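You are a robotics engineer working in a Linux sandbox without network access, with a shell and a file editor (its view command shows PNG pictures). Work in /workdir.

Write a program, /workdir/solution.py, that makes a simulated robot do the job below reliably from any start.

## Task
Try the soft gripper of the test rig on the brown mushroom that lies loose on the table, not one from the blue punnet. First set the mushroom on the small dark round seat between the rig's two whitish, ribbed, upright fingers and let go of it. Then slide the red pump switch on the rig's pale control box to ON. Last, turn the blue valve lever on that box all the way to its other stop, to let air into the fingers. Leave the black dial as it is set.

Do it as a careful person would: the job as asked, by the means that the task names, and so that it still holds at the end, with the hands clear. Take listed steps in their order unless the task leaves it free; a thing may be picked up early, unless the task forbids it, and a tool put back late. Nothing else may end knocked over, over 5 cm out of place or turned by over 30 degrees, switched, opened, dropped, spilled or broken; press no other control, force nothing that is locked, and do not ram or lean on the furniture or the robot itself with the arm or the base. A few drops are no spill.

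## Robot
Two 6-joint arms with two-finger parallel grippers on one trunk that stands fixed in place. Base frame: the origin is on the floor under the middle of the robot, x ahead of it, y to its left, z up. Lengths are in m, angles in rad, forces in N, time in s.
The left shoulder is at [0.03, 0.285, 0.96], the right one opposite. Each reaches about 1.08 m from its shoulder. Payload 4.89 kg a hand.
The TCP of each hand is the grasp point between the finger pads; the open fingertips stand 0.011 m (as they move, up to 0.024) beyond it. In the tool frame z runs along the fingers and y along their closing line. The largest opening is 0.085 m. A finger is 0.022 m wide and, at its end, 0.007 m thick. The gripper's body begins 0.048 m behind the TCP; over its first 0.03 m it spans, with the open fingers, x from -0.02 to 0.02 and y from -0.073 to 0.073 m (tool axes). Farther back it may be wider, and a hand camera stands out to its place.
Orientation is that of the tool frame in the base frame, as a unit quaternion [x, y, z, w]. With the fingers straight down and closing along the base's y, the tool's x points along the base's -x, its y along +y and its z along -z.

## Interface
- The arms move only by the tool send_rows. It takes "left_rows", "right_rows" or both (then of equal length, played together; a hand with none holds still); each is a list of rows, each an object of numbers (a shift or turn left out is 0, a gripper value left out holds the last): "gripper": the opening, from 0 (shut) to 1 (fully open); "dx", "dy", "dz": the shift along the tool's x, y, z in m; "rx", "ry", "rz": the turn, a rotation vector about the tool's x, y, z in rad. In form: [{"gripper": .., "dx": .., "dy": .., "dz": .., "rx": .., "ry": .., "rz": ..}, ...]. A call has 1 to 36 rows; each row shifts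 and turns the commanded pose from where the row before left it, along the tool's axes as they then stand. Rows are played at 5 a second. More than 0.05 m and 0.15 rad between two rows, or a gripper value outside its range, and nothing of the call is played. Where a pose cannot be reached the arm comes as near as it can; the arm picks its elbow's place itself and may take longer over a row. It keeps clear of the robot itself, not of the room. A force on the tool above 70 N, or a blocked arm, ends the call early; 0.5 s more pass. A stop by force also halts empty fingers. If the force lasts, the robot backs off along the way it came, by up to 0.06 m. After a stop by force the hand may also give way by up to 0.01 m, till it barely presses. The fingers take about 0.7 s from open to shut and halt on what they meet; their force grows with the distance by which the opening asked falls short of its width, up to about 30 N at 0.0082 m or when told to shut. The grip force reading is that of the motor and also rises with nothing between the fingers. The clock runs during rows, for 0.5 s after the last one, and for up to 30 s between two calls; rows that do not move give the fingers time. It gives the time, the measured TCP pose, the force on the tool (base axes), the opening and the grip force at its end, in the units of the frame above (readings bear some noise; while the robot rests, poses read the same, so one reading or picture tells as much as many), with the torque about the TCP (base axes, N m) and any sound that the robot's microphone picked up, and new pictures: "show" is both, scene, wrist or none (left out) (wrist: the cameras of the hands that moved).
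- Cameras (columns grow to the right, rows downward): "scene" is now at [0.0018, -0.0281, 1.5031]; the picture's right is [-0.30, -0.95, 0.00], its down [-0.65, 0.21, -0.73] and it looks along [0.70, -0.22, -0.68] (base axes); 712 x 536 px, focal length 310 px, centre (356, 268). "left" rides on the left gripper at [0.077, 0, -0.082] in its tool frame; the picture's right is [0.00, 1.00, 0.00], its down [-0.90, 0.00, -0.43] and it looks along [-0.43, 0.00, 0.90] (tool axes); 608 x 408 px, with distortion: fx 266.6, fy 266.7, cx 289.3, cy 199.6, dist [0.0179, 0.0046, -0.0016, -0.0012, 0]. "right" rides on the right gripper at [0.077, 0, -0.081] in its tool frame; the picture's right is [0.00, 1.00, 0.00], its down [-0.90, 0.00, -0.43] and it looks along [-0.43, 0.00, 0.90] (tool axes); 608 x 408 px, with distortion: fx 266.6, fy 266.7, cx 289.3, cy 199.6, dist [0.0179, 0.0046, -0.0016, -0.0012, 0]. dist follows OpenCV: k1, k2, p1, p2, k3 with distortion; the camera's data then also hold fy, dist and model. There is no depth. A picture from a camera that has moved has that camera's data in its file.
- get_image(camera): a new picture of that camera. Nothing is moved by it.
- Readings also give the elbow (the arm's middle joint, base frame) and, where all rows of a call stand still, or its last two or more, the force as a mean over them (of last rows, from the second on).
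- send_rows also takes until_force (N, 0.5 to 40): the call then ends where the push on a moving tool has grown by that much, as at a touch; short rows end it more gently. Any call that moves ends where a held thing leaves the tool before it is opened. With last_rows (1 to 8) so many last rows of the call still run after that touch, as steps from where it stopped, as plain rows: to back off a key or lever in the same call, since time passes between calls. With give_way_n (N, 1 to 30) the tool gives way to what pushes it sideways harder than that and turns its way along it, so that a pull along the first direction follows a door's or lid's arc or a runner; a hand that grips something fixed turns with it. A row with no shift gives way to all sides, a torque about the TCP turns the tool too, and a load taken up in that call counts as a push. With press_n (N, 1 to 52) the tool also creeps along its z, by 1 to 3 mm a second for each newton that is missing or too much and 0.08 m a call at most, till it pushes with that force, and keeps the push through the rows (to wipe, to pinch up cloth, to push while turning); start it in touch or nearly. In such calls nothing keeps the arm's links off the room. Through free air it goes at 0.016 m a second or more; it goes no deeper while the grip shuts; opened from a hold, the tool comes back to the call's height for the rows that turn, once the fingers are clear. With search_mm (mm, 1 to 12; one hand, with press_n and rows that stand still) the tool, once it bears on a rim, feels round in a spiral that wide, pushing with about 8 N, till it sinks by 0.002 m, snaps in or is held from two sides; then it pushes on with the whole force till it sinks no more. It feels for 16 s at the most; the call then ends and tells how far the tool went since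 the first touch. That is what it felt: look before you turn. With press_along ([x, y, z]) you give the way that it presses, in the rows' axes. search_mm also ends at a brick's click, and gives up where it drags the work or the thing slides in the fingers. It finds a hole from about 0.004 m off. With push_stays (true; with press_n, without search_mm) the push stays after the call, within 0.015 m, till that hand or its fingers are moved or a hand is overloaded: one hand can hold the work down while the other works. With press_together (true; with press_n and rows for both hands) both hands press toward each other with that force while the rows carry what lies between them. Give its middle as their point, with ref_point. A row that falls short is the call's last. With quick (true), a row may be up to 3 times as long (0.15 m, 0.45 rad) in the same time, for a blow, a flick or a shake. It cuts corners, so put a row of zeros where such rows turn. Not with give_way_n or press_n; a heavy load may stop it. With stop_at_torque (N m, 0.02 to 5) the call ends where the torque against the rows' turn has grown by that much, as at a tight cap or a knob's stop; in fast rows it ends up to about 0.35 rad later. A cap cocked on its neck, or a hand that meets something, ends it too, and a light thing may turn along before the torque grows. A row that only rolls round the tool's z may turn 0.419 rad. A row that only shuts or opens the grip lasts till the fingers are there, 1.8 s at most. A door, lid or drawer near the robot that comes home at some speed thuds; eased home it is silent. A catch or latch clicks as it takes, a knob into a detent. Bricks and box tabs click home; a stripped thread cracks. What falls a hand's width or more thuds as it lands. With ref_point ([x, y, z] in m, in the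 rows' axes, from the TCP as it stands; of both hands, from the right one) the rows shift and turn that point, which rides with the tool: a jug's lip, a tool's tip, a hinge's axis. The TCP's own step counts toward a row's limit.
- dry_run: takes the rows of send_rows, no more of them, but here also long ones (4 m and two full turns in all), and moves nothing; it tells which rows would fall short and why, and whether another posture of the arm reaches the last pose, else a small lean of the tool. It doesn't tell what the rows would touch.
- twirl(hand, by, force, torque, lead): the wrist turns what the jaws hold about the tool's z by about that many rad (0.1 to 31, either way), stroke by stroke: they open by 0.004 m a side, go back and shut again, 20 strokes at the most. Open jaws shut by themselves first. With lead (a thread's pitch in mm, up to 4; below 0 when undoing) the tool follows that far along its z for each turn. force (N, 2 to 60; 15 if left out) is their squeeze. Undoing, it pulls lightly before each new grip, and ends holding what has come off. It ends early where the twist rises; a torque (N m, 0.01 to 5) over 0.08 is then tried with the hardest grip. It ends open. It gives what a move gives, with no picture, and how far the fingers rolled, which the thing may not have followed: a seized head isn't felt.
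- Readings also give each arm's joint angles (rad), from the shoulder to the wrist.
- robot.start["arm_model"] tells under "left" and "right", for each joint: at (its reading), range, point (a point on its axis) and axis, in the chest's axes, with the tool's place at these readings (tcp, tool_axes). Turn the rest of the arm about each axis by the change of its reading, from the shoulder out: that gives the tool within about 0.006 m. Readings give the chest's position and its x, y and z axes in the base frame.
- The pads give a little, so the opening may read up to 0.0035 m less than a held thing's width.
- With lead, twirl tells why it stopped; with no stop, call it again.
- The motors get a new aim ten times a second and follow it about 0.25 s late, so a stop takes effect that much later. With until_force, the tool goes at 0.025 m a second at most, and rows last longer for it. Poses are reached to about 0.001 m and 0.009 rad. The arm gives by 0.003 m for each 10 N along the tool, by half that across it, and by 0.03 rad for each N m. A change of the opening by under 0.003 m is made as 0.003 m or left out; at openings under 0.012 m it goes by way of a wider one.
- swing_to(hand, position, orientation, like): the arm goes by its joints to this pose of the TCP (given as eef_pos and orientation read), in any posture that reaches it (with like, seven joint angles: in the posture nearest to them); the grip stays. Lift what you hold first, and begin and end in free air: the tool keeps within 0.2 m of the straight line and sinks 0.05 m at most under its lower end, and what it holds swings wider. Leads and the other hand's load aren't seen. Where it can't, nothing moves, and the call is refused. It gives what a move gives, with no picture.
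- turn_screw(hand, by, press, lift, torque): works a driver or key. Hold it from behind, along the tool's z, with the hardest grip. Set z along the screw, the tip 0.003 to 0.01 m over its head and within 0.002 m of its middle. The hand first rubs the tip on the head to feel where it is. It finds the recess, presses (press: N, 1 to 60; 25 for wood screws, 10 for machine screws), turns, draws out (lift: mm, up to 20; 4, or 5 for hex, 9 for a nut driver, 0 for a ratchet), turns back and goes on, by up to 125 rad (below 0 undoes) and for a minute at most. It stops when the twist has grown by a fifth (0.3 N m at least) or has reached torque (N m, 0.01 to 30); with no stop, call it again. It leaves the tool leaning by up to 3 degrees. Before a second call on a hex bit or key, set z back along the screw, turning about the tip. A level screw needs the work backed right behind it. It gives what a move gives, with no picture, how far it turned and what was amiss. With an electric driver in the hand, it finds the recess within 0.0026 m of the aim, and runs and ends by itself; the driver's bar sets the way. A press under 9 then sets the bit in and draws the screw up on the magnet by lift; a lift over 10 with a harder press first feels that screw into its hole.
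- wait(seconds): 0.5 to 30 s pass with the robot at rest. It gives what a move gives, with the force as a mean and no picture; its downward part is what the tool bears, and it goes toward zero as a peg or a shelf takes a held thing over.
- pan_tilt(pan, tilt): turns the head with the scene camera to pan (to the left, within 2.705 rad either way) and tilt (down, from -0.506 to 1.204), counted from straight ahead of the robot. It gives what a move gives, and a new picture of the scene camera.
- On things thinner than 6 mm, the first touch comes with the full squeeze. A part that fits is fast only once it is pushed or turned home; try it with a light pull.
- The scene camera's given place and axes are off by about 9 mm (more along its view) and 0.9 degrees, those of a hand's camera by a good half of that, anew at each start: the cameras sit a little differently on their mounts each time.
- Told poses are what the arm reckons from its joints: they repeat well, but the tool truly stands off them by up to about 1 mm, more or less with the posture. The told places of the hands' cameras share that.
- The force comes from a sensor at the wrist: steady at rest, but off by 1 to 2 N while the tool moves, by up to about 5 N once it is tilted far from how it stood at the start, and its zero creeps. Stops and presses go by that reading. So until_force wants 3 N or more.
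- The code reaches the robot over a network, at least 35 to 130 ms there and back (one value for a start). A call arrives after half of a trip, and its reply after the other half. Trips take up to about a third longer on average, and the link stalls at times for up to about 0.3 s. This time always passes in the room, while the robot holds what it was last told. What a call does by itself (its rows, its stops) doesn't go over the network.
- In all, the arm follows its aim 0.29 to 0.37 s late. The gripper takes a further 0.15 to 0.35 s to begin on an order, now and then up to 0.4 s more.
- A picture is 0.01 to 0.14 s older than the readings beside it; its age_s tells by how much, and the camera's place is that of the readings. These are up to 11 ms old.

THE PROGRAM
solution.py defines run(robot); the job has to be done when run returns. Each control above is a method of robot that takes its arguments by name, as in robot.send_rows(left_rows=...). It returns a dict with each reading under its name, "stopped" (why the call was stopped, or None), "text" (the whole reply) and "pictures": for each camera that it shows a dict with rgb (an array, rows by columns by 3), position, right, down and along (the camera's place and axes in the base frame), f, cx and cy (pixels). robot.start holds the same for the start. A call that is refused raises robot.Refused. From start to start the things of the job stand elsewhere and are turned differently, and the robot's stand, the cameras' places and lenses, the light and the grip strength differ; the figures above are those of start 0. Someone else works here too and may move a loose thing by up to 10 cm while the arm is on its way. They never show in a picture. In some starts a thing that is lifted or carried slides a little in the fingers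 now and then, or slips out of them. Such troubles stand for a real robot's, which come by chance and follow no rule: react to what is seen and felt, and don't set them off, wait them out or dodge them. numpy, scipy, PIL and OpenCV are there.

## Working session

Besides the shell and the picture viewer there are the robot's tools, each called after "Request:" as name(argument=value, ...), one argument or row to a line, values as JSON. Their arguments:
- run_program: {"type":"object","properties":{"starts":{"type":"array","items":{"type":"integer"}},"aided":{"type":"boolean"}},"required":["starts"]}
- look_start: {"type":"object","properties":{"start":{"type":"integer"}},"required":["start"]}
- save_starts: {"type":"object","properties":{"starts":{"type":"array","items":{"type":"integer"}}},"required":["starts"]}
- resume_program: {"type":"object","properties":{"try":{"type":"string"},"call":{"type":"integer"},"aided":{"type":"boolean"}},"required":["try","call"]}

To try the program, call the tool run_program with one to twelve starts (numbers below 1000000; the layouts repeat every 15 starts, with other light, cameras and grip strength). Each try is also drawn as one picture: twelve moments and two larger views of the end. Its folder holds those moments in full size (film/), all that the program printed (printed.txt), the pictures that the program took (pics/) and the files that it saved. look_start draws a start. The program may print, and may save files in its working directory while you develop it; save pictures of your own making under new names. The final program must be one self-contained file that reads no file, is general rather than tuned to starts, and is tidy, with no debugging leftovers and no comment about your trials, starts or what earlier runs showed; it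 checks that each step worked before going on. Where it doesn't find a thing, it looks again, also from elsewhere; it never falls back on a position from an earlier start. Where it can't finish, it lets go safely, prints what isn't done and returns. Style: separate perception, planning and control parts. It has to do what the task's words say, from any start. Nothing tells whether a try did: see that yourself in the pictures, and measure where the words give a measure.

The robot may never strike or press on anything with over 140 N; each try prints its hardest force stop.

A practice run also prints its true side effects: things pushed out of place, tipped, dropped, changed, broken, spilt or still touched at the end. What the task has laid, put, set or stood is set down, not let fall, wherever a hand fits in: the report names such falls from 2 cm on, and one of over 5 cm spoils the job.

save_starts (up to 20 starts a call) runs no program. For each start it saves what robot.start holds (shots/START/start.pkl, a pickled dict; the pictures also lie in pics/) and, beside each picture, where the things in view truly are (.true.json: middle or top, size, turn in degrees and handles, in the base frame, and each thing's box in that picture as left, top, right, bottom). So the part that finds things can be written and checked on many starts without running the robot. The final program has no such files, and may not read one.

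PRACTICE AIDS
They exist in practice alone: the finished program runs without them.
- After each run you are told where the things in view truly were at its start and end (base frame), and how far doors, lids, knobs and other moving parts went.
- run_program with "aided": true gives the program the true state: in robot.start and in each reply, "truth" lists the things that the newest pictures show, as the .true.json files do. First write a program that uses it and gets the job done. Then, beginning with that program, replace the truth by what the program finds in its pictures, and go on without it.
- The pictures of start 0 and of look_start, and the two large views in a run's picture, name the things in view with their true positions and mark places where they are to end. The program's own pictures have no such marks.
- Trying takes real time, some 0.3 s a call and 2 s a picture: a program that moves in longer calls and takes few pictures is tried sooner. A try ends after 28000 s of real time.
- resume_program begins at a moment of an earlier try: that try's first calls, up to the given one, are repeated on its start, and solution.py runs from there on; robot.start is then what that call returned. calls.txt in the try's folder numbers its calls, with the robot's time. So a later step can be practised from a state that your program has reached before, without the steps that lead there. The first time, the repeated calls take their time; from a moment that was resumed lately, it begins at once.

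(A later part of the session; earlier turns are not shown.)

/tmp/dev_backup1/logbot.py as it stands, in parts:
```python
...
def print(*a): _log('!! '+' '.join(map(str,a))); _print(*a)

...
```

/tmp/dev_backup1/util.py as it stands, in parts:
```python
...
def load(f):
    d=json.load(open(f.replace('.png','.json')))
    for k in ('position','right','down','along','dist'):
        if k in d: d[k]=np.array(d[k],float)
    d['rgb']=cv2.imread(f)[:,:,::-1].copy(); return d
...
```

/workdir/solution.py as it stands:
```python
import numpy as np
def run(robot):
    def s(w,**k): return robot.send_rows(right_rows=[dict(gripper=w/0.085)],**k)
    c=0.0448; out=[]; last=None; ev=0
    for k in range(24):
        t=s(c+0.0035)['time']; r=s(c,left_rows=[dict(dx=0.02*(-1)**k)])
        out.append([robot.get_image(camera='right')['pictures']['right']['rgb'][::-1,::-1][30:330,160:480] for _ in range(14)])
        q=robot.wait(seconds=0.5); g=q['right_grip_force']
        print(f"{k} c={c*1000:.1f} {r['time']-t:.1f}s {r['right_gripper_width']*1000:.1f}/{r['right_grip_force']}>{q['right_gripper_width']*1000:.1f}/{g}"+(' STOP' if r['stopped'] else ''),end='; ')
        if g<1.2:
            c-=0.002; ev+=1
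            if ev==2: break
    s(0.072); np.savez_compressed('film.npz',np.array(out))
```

View /tmp/x.png

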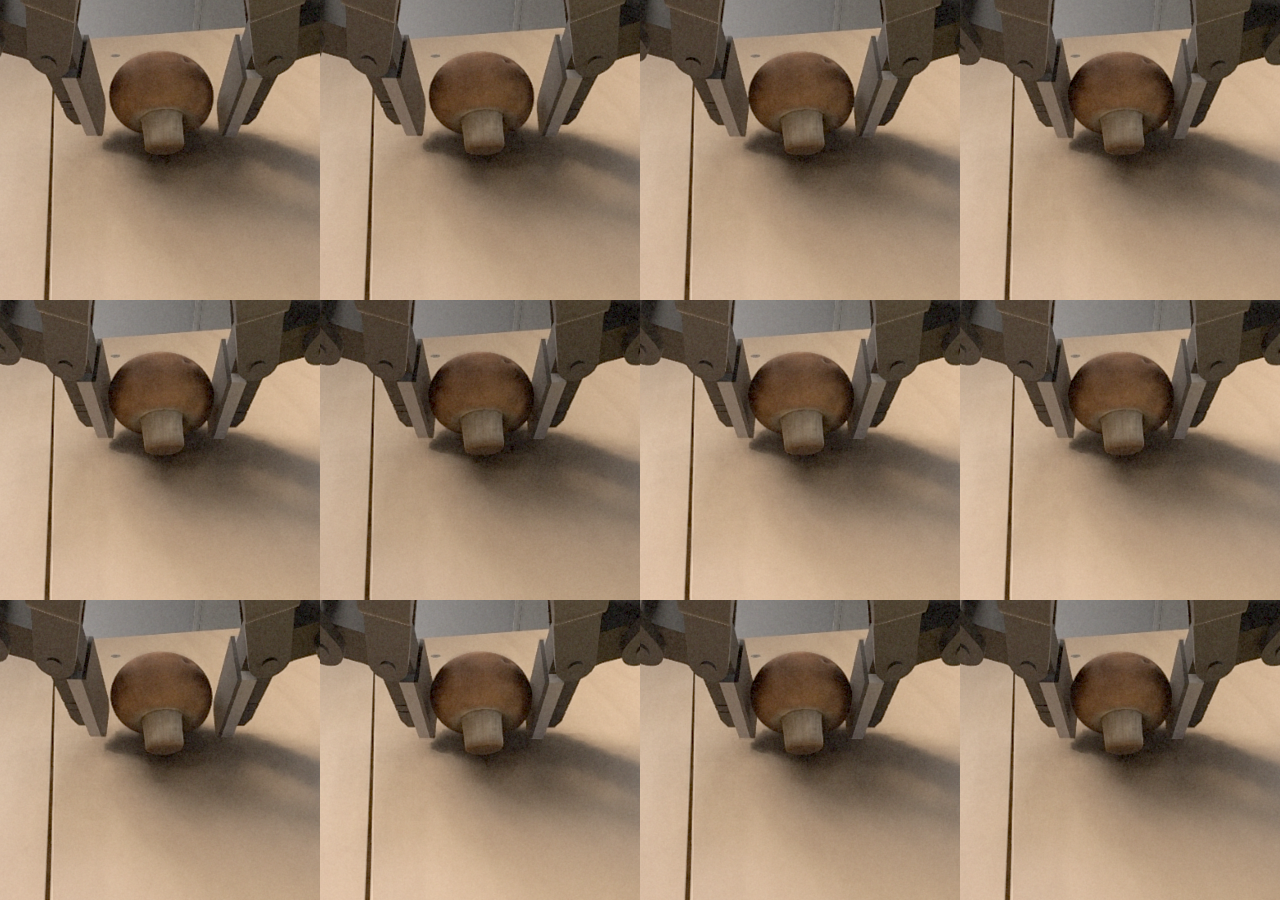

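```bash
cd /workdir; cat > dev/x6.py <<'E'
import numpy as np
def run(robot):
    H=HAND
    def s(ws,**k): return robot.send_rows(**{H+'_rows':[dict(gripper=w/0.085) for w in ws]},**k)
    c=C0
    for name,n,pre,rows in TESTS:
        print('\n'+name,end=': ')
        for k in range(n):
            for w in pre(c): s([w])
            r=s(rows(c)); q=robot.wait(seconds=0.5); g=q[H+'_grip_force']
            odd=r['stopped'] or abs(r[H+'_gripper_width']-q[H+'_gripper_width'])>0.0006 or g<1.5
            print(f"[c={c*1000:.1f} {r[H+'_gripper_width']*1000:.1f}/{r[H+'_grip_force']}>{q[H+'_gripper_width']*1000:.1f}/{g}{' STOP' if r['stopped'] else ''}]" if odd else f'{g:.0f}',end='')
            if g<1.5: c-=0.0017
    s([0.072])
E
(cat dev/x6.py; cat <<'E'
HAND='right'; C0=0.0448
TESTS=[('from 72',40,lambda c:[0.072],lambda c:[c]),('from +10',40,lambda c:[c+0.010],lambda c:[c])]
E
) > solution.py
```

```text
(no output)
```

Request:
resume_program(
  try="011_start28",
  call=40,
)

```text
start 28: the program ran to its end; ended at 408 s after 241 calls; force stops 0; side effects: mushroom broken; picture: runs/024_start28/film.png
truly, at the start (base frame, m): brown mushroom middle [1.023, 0.027, 0.819], turned -4.0 degrees; seat between the soft fingers top [0.668, 0.032, 0.853], turned 135.0 degrees; air pump switch middle [0.609, -0.138, 0.897], slid to 0.0 (shut 0.0, open 0.016); air valve middle [0.505, -0.046, 0.901], turned to -50.0 degrees (shut -50.0, open 50.0); tester lever middle [0.578, 0.268, 1.122], turned to -0.0 degrees (shut 0.0, open 90.0); force gauge middle [0.678, 0.296, 1.042], slid to -0.0 (shut 0.0, open 0.065); right soft finger tip middle [0.636, 0.064, 0.908], turned to -0.0 degrees (shut 0.0, open 40.0); finger rig plug middle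 [0.37, 0.052, 0.915], turned 135.0 degrees; right soft finger upper link middle [0.635, 0.065, 0.885], turned to -0.1 degrees (shut 0.0, open 40.0); right soft finger lower link middle [0.635, 0.065, 0.862], turned to -0.1 degrees (shut 0.0, open 40.0); right soft finger root middle [0.635, 0.065, 0.839], turned to -0.2 degrees (shut 0.0, open 40.0); left soft finger tip middle [0.701, -0.001, 0.908], turned to -0.0 degrees (shut 0.0, open 40.0); finger rig cord middle [0.426, 0.056, 0.818]; left soft finger upper link middle [0.701, -0.001, 0.885], turned to -0.1 degrees (shut 0.0, open 40.0); pressure regulator middle [0.553, -0.091, 0.898], turned to 120.0 degrees (shut 0.0, open 270.0); air hose middle [0.587, 0.014, 0.821]
truly, at the end (base frame, m): brown mushroom middle [0.957, -0.023, 0.818], turned -13.0 degrees; seat between the soft fingers top [0.668, 0.032, 0.853], turned 135.0 degrees; air pump switch middle [0.609, -0.138, 0.897], slid to 0.0 (shut 0.0, open 0.016); air valve middle [0.505, -0.046, 0.901], turned to -50.0 degrees (shut -50.0, open 50.0); left soft finger root middle [0.701, -0.001, 0.839], turned to -0.2 degrees (shut 0.0, open 40.0); left soft finger lower link middle [0.701, -0.001, 0.862], turned to -0.1 degrees (shut 0.0, open 40.0); left soft finger upper link middle [0.701, -0.001, 0.885], turned to -0.1 degrees (shut 0.0, open 40.0); left soft finger tip middle [0.701, -0.001, 0.908], turned to -0.0 degrees (shut 0.0, open 40.0); right soft finger root middle [0.635, 0.065, 0.839], turned to -0.2 degrees (shut 0.0, open 40.0); right soft finger lower link middle [0.635, 0.065, 0.862], turned to -0.1 degrees (shut 0.0, open 40.0); small foam sheet middle [0.804, -0.322, 0.802], turned 135.0 degrees; right soft finger upper link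 middle [0.635, 0.065, 0.885], turned to -0.1 degrees (shut 0.0, open 40.0); right soft finger tip middle [0.636, 0.064, 0.908], turned to -0.0 degrees (shut 0.0, open 40.0); air hose middle [0.587, 0.014, 0.821]; tester lever middle [0.578, 0.268, 1.122], turned to -0.0 degrees (shut 0.0, open 90.0); lime middle [1.232, -0.27, 0.824]
truly, parts that move: air pump switch slides from 0 (shut) to 16 (open) mm: 0 at the start, 0 to 0 on the way, 0 at the end; air valve turns from -50 (shut) to 50 (open) degrees: -50 at the start, -50 to -50 on the way, -50 at the end; tester lever turns from 0 (shut) to 90 (open) degrees: -0 at the start, -0 to -0 on the way, -0 at the end; force gauge slides from 0 (shut) to 65 (open) mm: -0 at the start, -0 to -0 on the way, -0 at the end; right soft finger tip turns from 0 (shut) to 40 (open) degrees: -0 at the start, -0 to -0 on the way, -0 at the end; right soft finger upper link turns from 0 (shut) to 40 (open) degrees: -0.1 at the start, -0.1 to -0.1 on the way, -0.1 at the end; right soft finger lower link turns from 0 (shut) to 40 (open) degrees: -0.1 at the start, -0.1 to -0.1 on the way, -0.1 at the end; right soft finger root turns from 0 (shut) to 40 (open) degrees: -0.2 at the start, -0.2 to -0.2 on the way, -0.2 at the end

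from 72: 344[c=44.8 52.5/2.4>45.2/0.6 STOP]23334322234[c=43.1 50.5/1.6>43.5/1.0 STOP]43444[c=41.4 41.5/0.2>42.5/1.5 STOP][c=41.4 40.0/19.8>42.5/0.5][c=39.7 49.5/0.2>40.8/2.1 STOP][c=39.7 49.5/0.1>38.0/0.0 STOP]44[c=38.0 40.0/3.8>39.5/4.3 STOP]5[c=38.0 40.0/3.8>40.0/3.7 STOP]4[c=38.0 40.0/4.6>39.5/3.9 STOP]354[c=38.0 41.5/0.0>39.5/4.1 STOP]3[c=38.0 38.5/20.0>39.5/3.3]33
from +10: 3332323233323332423433232223333333333233
```

```bash
cd /workdir; cat > dev/x7.py <<'E'
import numpy as np, pickle
def run(robot):
    H=HAND; rng=np.random.default_rng(1); L=[]
    def s(w,n=1): return robot.send_rows(**{H+'_rows':[dict(gripper=w/0.085)]*n})
    def rd(r): return r['time'],r[H+'_gripper_width']*1000,r[H+'_grip_force'],bool(r['stopped'])
    for _ in range(2): s(0.0,3); s(0.06)
    for k in range(N):
        seq=SEQ(rng,k)
        L.append((seq,[rd(s(w)) for w in seq]+[rd(robot.wait(seconds=0.5))]))
    s(0.072); pickle.dump(L,open('L.pkl','wb'))
E
(cat dev/x7.py; cat <<'E'
HAND='right'; N=220
def SEQ(rng,k): return [0.038+rng.uniform(0.0035,0.030),0.038]
E
) > solution.py
cat > dev/x8.py <<'E'
import pickle,sys,numpy as np
L=pickle.load(open(f'runs/{sys.argv[1]}/L.pkl','rb'))
def ev(r): return any(x[3] for x in r[1:]) or abs(r[-2][1]-r[-1][1])>0.6 or max(x[2] for x in r)>14
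print('g',np.round([r[-1][2] for s,r in L[::10]],1))
print(' '.join(f"{(s[0]-s[-1])*1000:.1f}{'*' if ev(r) else ''}" for s,r in sorted(L,key=lambda x:x[0][0]-x[0][-1])))
E
```

```text
(no output)
```

Request:
resume_program(
  try="015_start30",
  call=26,
)

```text
start 30: the program ran to its end; ended at 935 s after 665 calls; force stops 0; side effects: mushroom broken; picture: runs/025_start30/film.png
truly, at the start (base frame, m): brown mushroom middle [0.925, 0.016, 0.819], turned 110.0 degrees; seat between the soft fingers top [0.739, -0.039, 0.853], turned 135.0 degrees; air pump switch middle [0.68, -0.209, 0.897], slid to 0.0 (shut 0.0, open 0.016); air valve middle [0.576, -0.116, 0.901], turned to -50.0 degrees (shut -50.0, open 50.0); tester lever middle [0.649, 0.197, 1.122], turned to -0.0 degrees (shut 0.0, open 90.0); finger rig plug middle [0.441, -0.018, 0.915], turned 135.0 degrees; pressure regulator middle [0.624, -0.161, 0.898], turned to 120.0 degrees (shut 0.0, open 270.0); force gauge middle [0.749, 0.225, 1.042], slid to -0.0 (shut 0.0, open 0.065); right soft finger tip middle [0.707, -0.006, 0.908], turned to -0.0 degrees (shut 0.0, open 40.0); finger rig cord middle [0.497, -0.015, 0.818]; right soft finger upper link middle [0.706, -0.006, 0.885], turned to -0.1 degrees (shut 0.0, open 40.0); right soft finger lower link middle [0.706, -0.006, 0.862], turned to -0.1 degrees (shut 0.0, open 40.0); right soft finger root middle [0.706, -0.006, 0.839], turned to -0.2 degrees (shut 0.0, open 40.0); air hose middle [0.657, -0.057, 0.821]; left soft finger tip middle [0.771, -0.071, 0.908], turned to -0.0 degrees (shut 0.0, open 40.0)
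truly, at the end (base frame, m): brown mushroom middle [0.926, 0.015, 0.819], turned 109.0 degrees; seat between the soft fingers top [0.739, -0.039, 0.853], turned 135.0 degrees; air pump switch middle [0.68, -0.209, 0.897], slid to 0.0 (shut 0.0, open 0.016); air valve middle [0.576, -0.116, 0.901], turned to -50.0 degrees (shut -50.0, open 50.0); left soft finger root middle [0.772, -0.072, 0.839], turned to -0.2 degrees (shut 0.0, open 40.0); left soft finger lower link middle [0.772, -0.072, 0.862], turned to -0.1 degrees (shut 0.0, open 40.0); left soft finger upper link middle [0.772, -0.072, 0.885], turned to -0.1 degrees (shut 0.0, open 40.0); left soft finger tip middle [0.771, -0.071, 0.908], turned to -0.0 degrees (shut 0.0, open 40.0); right soft finger root middle [0.706, -0.006, 0.839], turned to -0.2 degrees (shut 0.0, open 40.0); right soft finger lower link middle [0.706, -0.006, 0.862], turned to -0.1 degrees (shut 0.0, open 40.0); right soft finger upper link middle [0.706, -0.006, 0.885], turned to -0.1 degrees (shut 0.0, open 40.0); right soft finger tip middle [0.707, -0.006, 0.908], turned to -0.0 degrees (shut 0.0, open 40.0); air hose middle [0.657, -0.057, 0.821]; force gauge middle [0.749, 0.225, 1.042], slid to -0.0 (shut 0.0, open 0.065); pressure regulator middle [0.624, -0.161, 0.898], turned to 120.0 degrees (shut 0.0, open 270.0); small foam sheet middle [0.875, -0.393, 0.802], turned 135.0 degrees
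truly, parts that move: air pump switch slides from 0 (shut) to 16 (open) mm: 0 at the start, 0 to 0 on the way, 0 at the end; air valve turns from -50 (shut) to 50 (open) degrees: -50 at the start, -50 to -50 on the way, -50 at the end; tester lever turns from 0 (shut) to 90 (open) degrees: -0 at the start, -0 to -0 on the way, -0 at the end; pressure regulator turns from 0 (shut) to 270 (open) degrees: 120 at the start, 120 to 120 on the way, 120 at the end; force gauge slides from 0 (shut) to 65 (open) mm: -0 at the start, -0 to -0 on the way, -0 at the end; right soft finger tip turns from 0 (shut) to 40 (open) degrees: -0 at the start, -0 to -0 on the way, -0 at the end; right soft finger upper link turns from 0 (shut) to 40 (open) degrees: -0.1 at the start, -0.1 to -0.1 on the way, -0.1 at the end; right soft finger lower link turns from 0 (shut) to 40 (open) degrees: -0.1 at the start, -0.1 to -0.1 on the way, -0.1 at the end
```

```bash
cd /workdir; python3 dev/x8.py 025_start30
```

```text
g [0.  0.1 0.  0.  0.  0.  0.  0.1 0.1 0.1 0.  0.1 0.  0.  0.  0.  0.1 0.
 0.  0.1 0.1 0.1]
3.7 3.7 3.9 3.9 4.1 4.2 4.2 4.4 4.5 5.2 5.2 5.4 5.5 5.5 5.7 6.3 6.4 6.6 6.8 6.9 6.9 7.0 7.1 7.3 7.4 7.4 7.5 7.8 7.9 8.2 8.5 8.5 8.6 8.6 8.7 8.8 8.9 8.9 9.0 9.1 9.1 9.2 9.4 9.6 9.9 10.0 10.2 10.3 10.3 10.4 10.4 10.5 10.5 10.8 10.8 10.9 11.0 11.0 11.1 11.1 11.3 11.3 11.5 11.5 11.7 11.8 11.8 11.8 11.9 12.2 12.6 13.0 13.1 13.2 13.2 13.4 13.4 13.5 13.6 13.6 13.6 13.8 13.8 13.9 14.0 14.0 14.1 14.2 14.3 14.7 14.7 14.7 14.7 14.9 15.2 15.3 15.4 15.5 15.6 15.7 16.0 16.1 16.3 16.4 16.4 16.6 16.8 16.9 16.9 17.0 17.0 17.1 17.2 17.3 17.4 17.5 17.5 17.8 17.8 17.8 17.9 18.1 18.4 18.6 18.8 19.0 19.1 19.2 19.3 19.4 19.5 19.6 19.7 19.7 20.0 20.1 20.2 20.3 20.3 20.4 20.5 20.5 20.6 20.8 21.0 21.1 21.3 21.4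 21.6 21.8 21.8 21.9 22.0 22.6 22.7 22.7 22.8 22.9 22.9 23.3 23.4 23.5 23.5 23.6 23.6 23.7 23.7 23.9 23.9 24.0 24.0 24.1 24.2 24.3 24.4 24.4 24.5 24.5 24.8 24.8 24.9 25.0 25.2 25.4 25.4 25.4 25.5 25.6 25.8 25.8 25.8 25.9 26.0 26.1 26.2 26.3 26.3 26.5 26.7 27.0 27.2 27.5 27.8 27.8 27.9 28.4 28.6 28.7 29.0 29.0 29.0 29.1 29.2 29.2 29.2 29.3 29.5 29.7 29.9 30.0
```

```bash
cd /workdir; python3 - <<'E'
s=open('dev/x7.py').read()
s=s.replace("    for _ in range(2): s(0.0,3); s(0.06)\n","    c=0.0448\n").replace("SEQ(rng,k)","SEQ(rng,k,c)").replace("    s(0.072); pickle","        if L[-1][1][-1][2]<1.5: c-=0.0015\n    s(0.072); pickle")
open('dev/x7.py','w').write(s)
E
(cat dev/x7.py; cat <<'E'
HAND='right'; N=260
def SEQ(rng,k,c): return [c+rng.uniform(0.0035,0.030),c]
E
) > solution.py
```

```text
(no output)
```

Request:
resume_program(
  try="015_start30",
  call=26,
)

```text
start 30: the program ran to its end; ended at 1088 s after 781 calls; force stops 0; side effects: none; picture: runs/026_start30/film.png
truly, at the start (base frame, m): brown mushroom middle [0.925, 0.016, 0.819], turned 110.0 degrees; seat between the soft fingers top [0.739, -0.039, 0.853], turned 135.0 degrees; air pump switch middle [0.68, -0.209, 0.897], slid to 0.0 (shut 0.0, open 0.016); air valve middle [0.576, -0.116, 0.901], turned to -50.0 degrees (shut -50.0, open 50.0); tester lever middle [0.649, 0.197, 1.122], turned to -0.0 degrees (shut 0.0, open 90.0); finger rig plug middle [0.441, -0.018, 0.915], turned 135.0 degrees; pressure regulator middle [0.624, -0.161, 0.898], turned to 120.0 degrees (shut 0.0, open 270.0); force gauge middle [0.749, 0.225, 1.042], slid to -0.0 (shut 0.0, open 0.065); right soft finger tip middle [0.707, -0.006, 0.908], turned to -0.0 degrees (shut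 0.0, open 40.0); finger rig cord middle [0.497, -0.015, 0.818]; right soft finger upper link middle [0.706, -0.006, 0.885], turned to -0.1 degrees (shut 0.0, open 40.0); right soft finger lower link middle [0.706, -0.006, 0.862], turned to -0.1 degrees (shut 0.0, open 40.0); right soft finger root middle [0.706, -0.006, 0.839], turned to -0.2 degrees (shut 0.0, open 40.0); air hose middle [0.657, -0.057, 0.821]; left soft finger tip middle [0.771, -0.071, 0.908], turned to -0.0 degrees (shut 0.0, open 40.0)
truly, at the end (base frame, m): brown mushroom middle [0.939, 0.023, 0.819], turned 116.0 degrees; seat between the soft fingers top [0.739, -0.039, 0.853], turned 135.0 degrees; air pump switch middle [0.68, -0.209, 0.897], slid to 0.0 (shut 0.0, open 0.016); air valve middle [0.576, -0.116, 0.901], turned to -50.0 degrees (shut -50.0, open 50.0); left soft finger root middle [0.772, -0.072, 0.839], turned to -0.2 degrees (shut 0.0, open 40.0); left soft finger lower link middle [0.772, -0.072, 0.862], turned to -0.1 degrees (shut 0.0, open 40.0); left soft finger upper link middle [0.772, -0.072, 0.885], turned to -0.1 degrees (shut 0.0, open 40.0); left soft finger tip middle [0.771, -0.071, 0.908], turned to -0.0 degrees (shut 0.0, open 40.0); right soft finger root middle [0.706, -0.006, 0.839], turned to -0.2 degrees (shut 0.0, open 40.0); right soft finger lower link middle [0.706, -0.006, 0.862], turned to -0.1 degrees (shut 0.0, open 40.0); right soft finger upper link middle [0.706, -0.006, 0.885], turned to -0.1 degrees (shut 0.0, open 40.0); right soft finger tip middle [0.707, -0.006, 0.908], turned to -0.0 degrees (shut 0.0, open 40.0); air hose middle [0.657, -0.057, 0.821]; force gauge middle [0.749, 0.225, 1.042], slid to -0.0 (shut 0.0, open 0.065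); pressure regulator middle [0.624, -0.161, 0.898], turned to 120.0 degrees (shut 0.0, open 270.0); small foam sheet middle [0.875, -0.393, 0.802], turned 135.0 degrees
truly, parts that move: air pump switch slides from 0 (shut) to 16 (open) mm: 0 at the start, 0 to 0 on the way, 0 at the end; air valve turns from -50 (shut) to 50 (open) degrees: -50 at the start, -50 to -50 on the way, -50 at the end; tester lever turns from 0 (shut) to 90 (open) degrees: -0 at the start, -0 to -0 on the way, -0 at the end; pressure regulator turns from 0 (shut) to 270 (open) degrees: 120 at the start, 120 to 120 on the way, 120 at the end; force gauge slides from 0 (shut) to 65 (open) mm: -0 at the start, -0 to -0 on the way, -0 at the end; right soft finger tip turns from 0 (shut) to 40 (open) degrees: -0 at the start, -0 to -0 on the way, -0 at the end; right soft finger upper link turns from 0 (shut) to 40 (open) degrees: -0.1 at the start, -0.1 to -0.1 on the way, -0.1 at the end; right soft finger lower link turns from 0 (shut) to 40 (open) degrees: -0.1 at the start, -0.1 to -0.1 on the way, -0.1 at the end
```

```bash
cd /workdir; python3 dev/x8.py 026_start30
```

```text
g [3.5 3.4 3.3 3.5 3.8 3.4 3.5 3.5 3.2 3.2 3.4 4.1 3.1 3.3 3.2 3.3 3.7 3.4
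 3.7 3.  3.4 3.4 3.4 3.1 1.1 3. ]
3.7 3.7 3.9 3.9 4.0 4.1 4.1 4.2 4.2 4.4 4.4 4.5 4.7 5.2 5.2 5.4 5.5 5.5 5.7 5.7 6.0 6.1 6.3 6.4 6.6 6.6 6.8 6.9 6.9 7.0 7.1 7.1 7.3 7.3 7.4 7.4 7.5 7.6 7.6 7.7 7.8 7.9 8.1 8.2 8.5 8.5 8.6 8.6 8.6 8.7 8.8 8.9 8.9 9.0 9.1 9.1 9.2 9.2 9.4 9.6 9.9 10.0 10.2 10.3 10.3 10.4 10.4 10.4 10.5 10.5 10.5 10.8 10.8 10.8 10.9 11.0 11.0 11.1 11.1 11.1 11.3 11.3 11.5 11.5 11.7 11.8 11.8 11.8 11.9 12.2 12.6 13.0 13.0 13.1 13.2 13.2 13.4 13.4 13.5 13.6 13.6 13.6 13.7 13.8 13.8 13.9 14.0 14.0 14.1 14.2 14.3 14.5 14.7 14.7 14.7 14.7 14.9 14.9 15.2 15.3 15.4 15.5 15.5 15.6 15.7 16.0 16.1 16.3 16.4 16.4 16.6 16.8 16.9 16.9 17.0 17.0 17.0 17.1* 17.2 17.3 17.4 17.5 17.5 17.7 17.8 17.8 17.8 17.9 18.1 18.4 18.6 18.8 19.0 19.1 19.2 19.3 19.4 19.4 19.5 19.6 19.6 19.7 19.7 20.0 20.1 20.2 20.3 20.3 20.4 20.5 20.5 20.6 20.7 20.8 21.0 21.1 21.3 21.3 21.4 21.6 21.7 21.8 21.8 21.9 22.0 22.5 22.6 22.7 22.7 22.8 22.9 22.9 23.1 23.3 23.4 23.5 23.5 23.6 23.6 23.7 23.7 23.9 23.9 24.0 24.0 24.1 24.2 24.3 24.4 24.4 24.5 24.5 24.6 24.8 24.8 24.9 25.0 25.2 25.4 25.4 25.4 25.5 25.6 25.8 25.8 25.8 25.9 25.9 26.0 26.1 26.2 26.3 26.3 26.5 26.7 27.0 27.2 27.5 27.8 27.8 27.9 28.4* 28.4 28.6 28.7 28.7 28.8 28.9 29.0 29.0 29.0 29.1 29.2 29.2 29.2 29.3 29.5 29.7 29.9 30.0
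```

```bash
cd /workdir; ls; ls dev; ls runs; cat dev/build.sh; wc -l dev/p*.py
```

```text
__pycache__
dev
pics
runs
shots
solution.py
start0
ba0.py
base.py
build.sh
crops.py
e1.py
e2.py
e3.py
ed.py
fitcap.py
fitmodel.py
hooks.py
lg.sh
lib.py
logbot.py
mont.py
p0_head.py
p1_see.py
p2_plan.py
p3_ctrl.py
p4_job.py
sm.py
t1.py
t10.py
t11.py
t12.py
t13.py
t14.py
t15.py
t16.py
t2.py
t3.py
t4.py
t5.py
t6.py
t7.py
t8.py
t9.py
util.py
x1.py
x2.py
x3.py
x4.py
x5.py
x6.py
x7.py
x8.py
002_start1
003_start1
004_start0
004_start1
005_start1
006_start1
007_start1
008_start10
008_start13
008_start3
008_start7
009_start2
009_start6
009_start7
009_start8
010_start11
010_start12
010_start14
010_start4
010_start5
010_start7
010_start9
011_start15
011_start16
011_start18
011_start20
011_start28
012_start28
013_start28
014_start28
015_start21
015_start23
015_start28
015_start30
015_start35
015_start43
016_start21
017_start30
018_start30
019_start30
020_start28
021_start21
022_start28
023_start28
024_start28
025_start30
026_start30
cd /workdir/dev; if [ "$1" = final ]; then cat p0_head.py p1_see.py p2_plan.py p3_ctrl.py p4_job.py; else cat p0_head.py p1_see.py p2_plan.py p3_ctrl.py p4_job.py logbot.py hooks.py; fi > ../solution.py; python3 -m py_compile ../solution.py; wc -l ../solution.py
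  230 dev/p0_head.py
  348 dev/p1_see.py
  421 dev/p2_plan.py
  116 dev/p3_ctrl.py
  340 dev/p4_job.py
 1455 total
```

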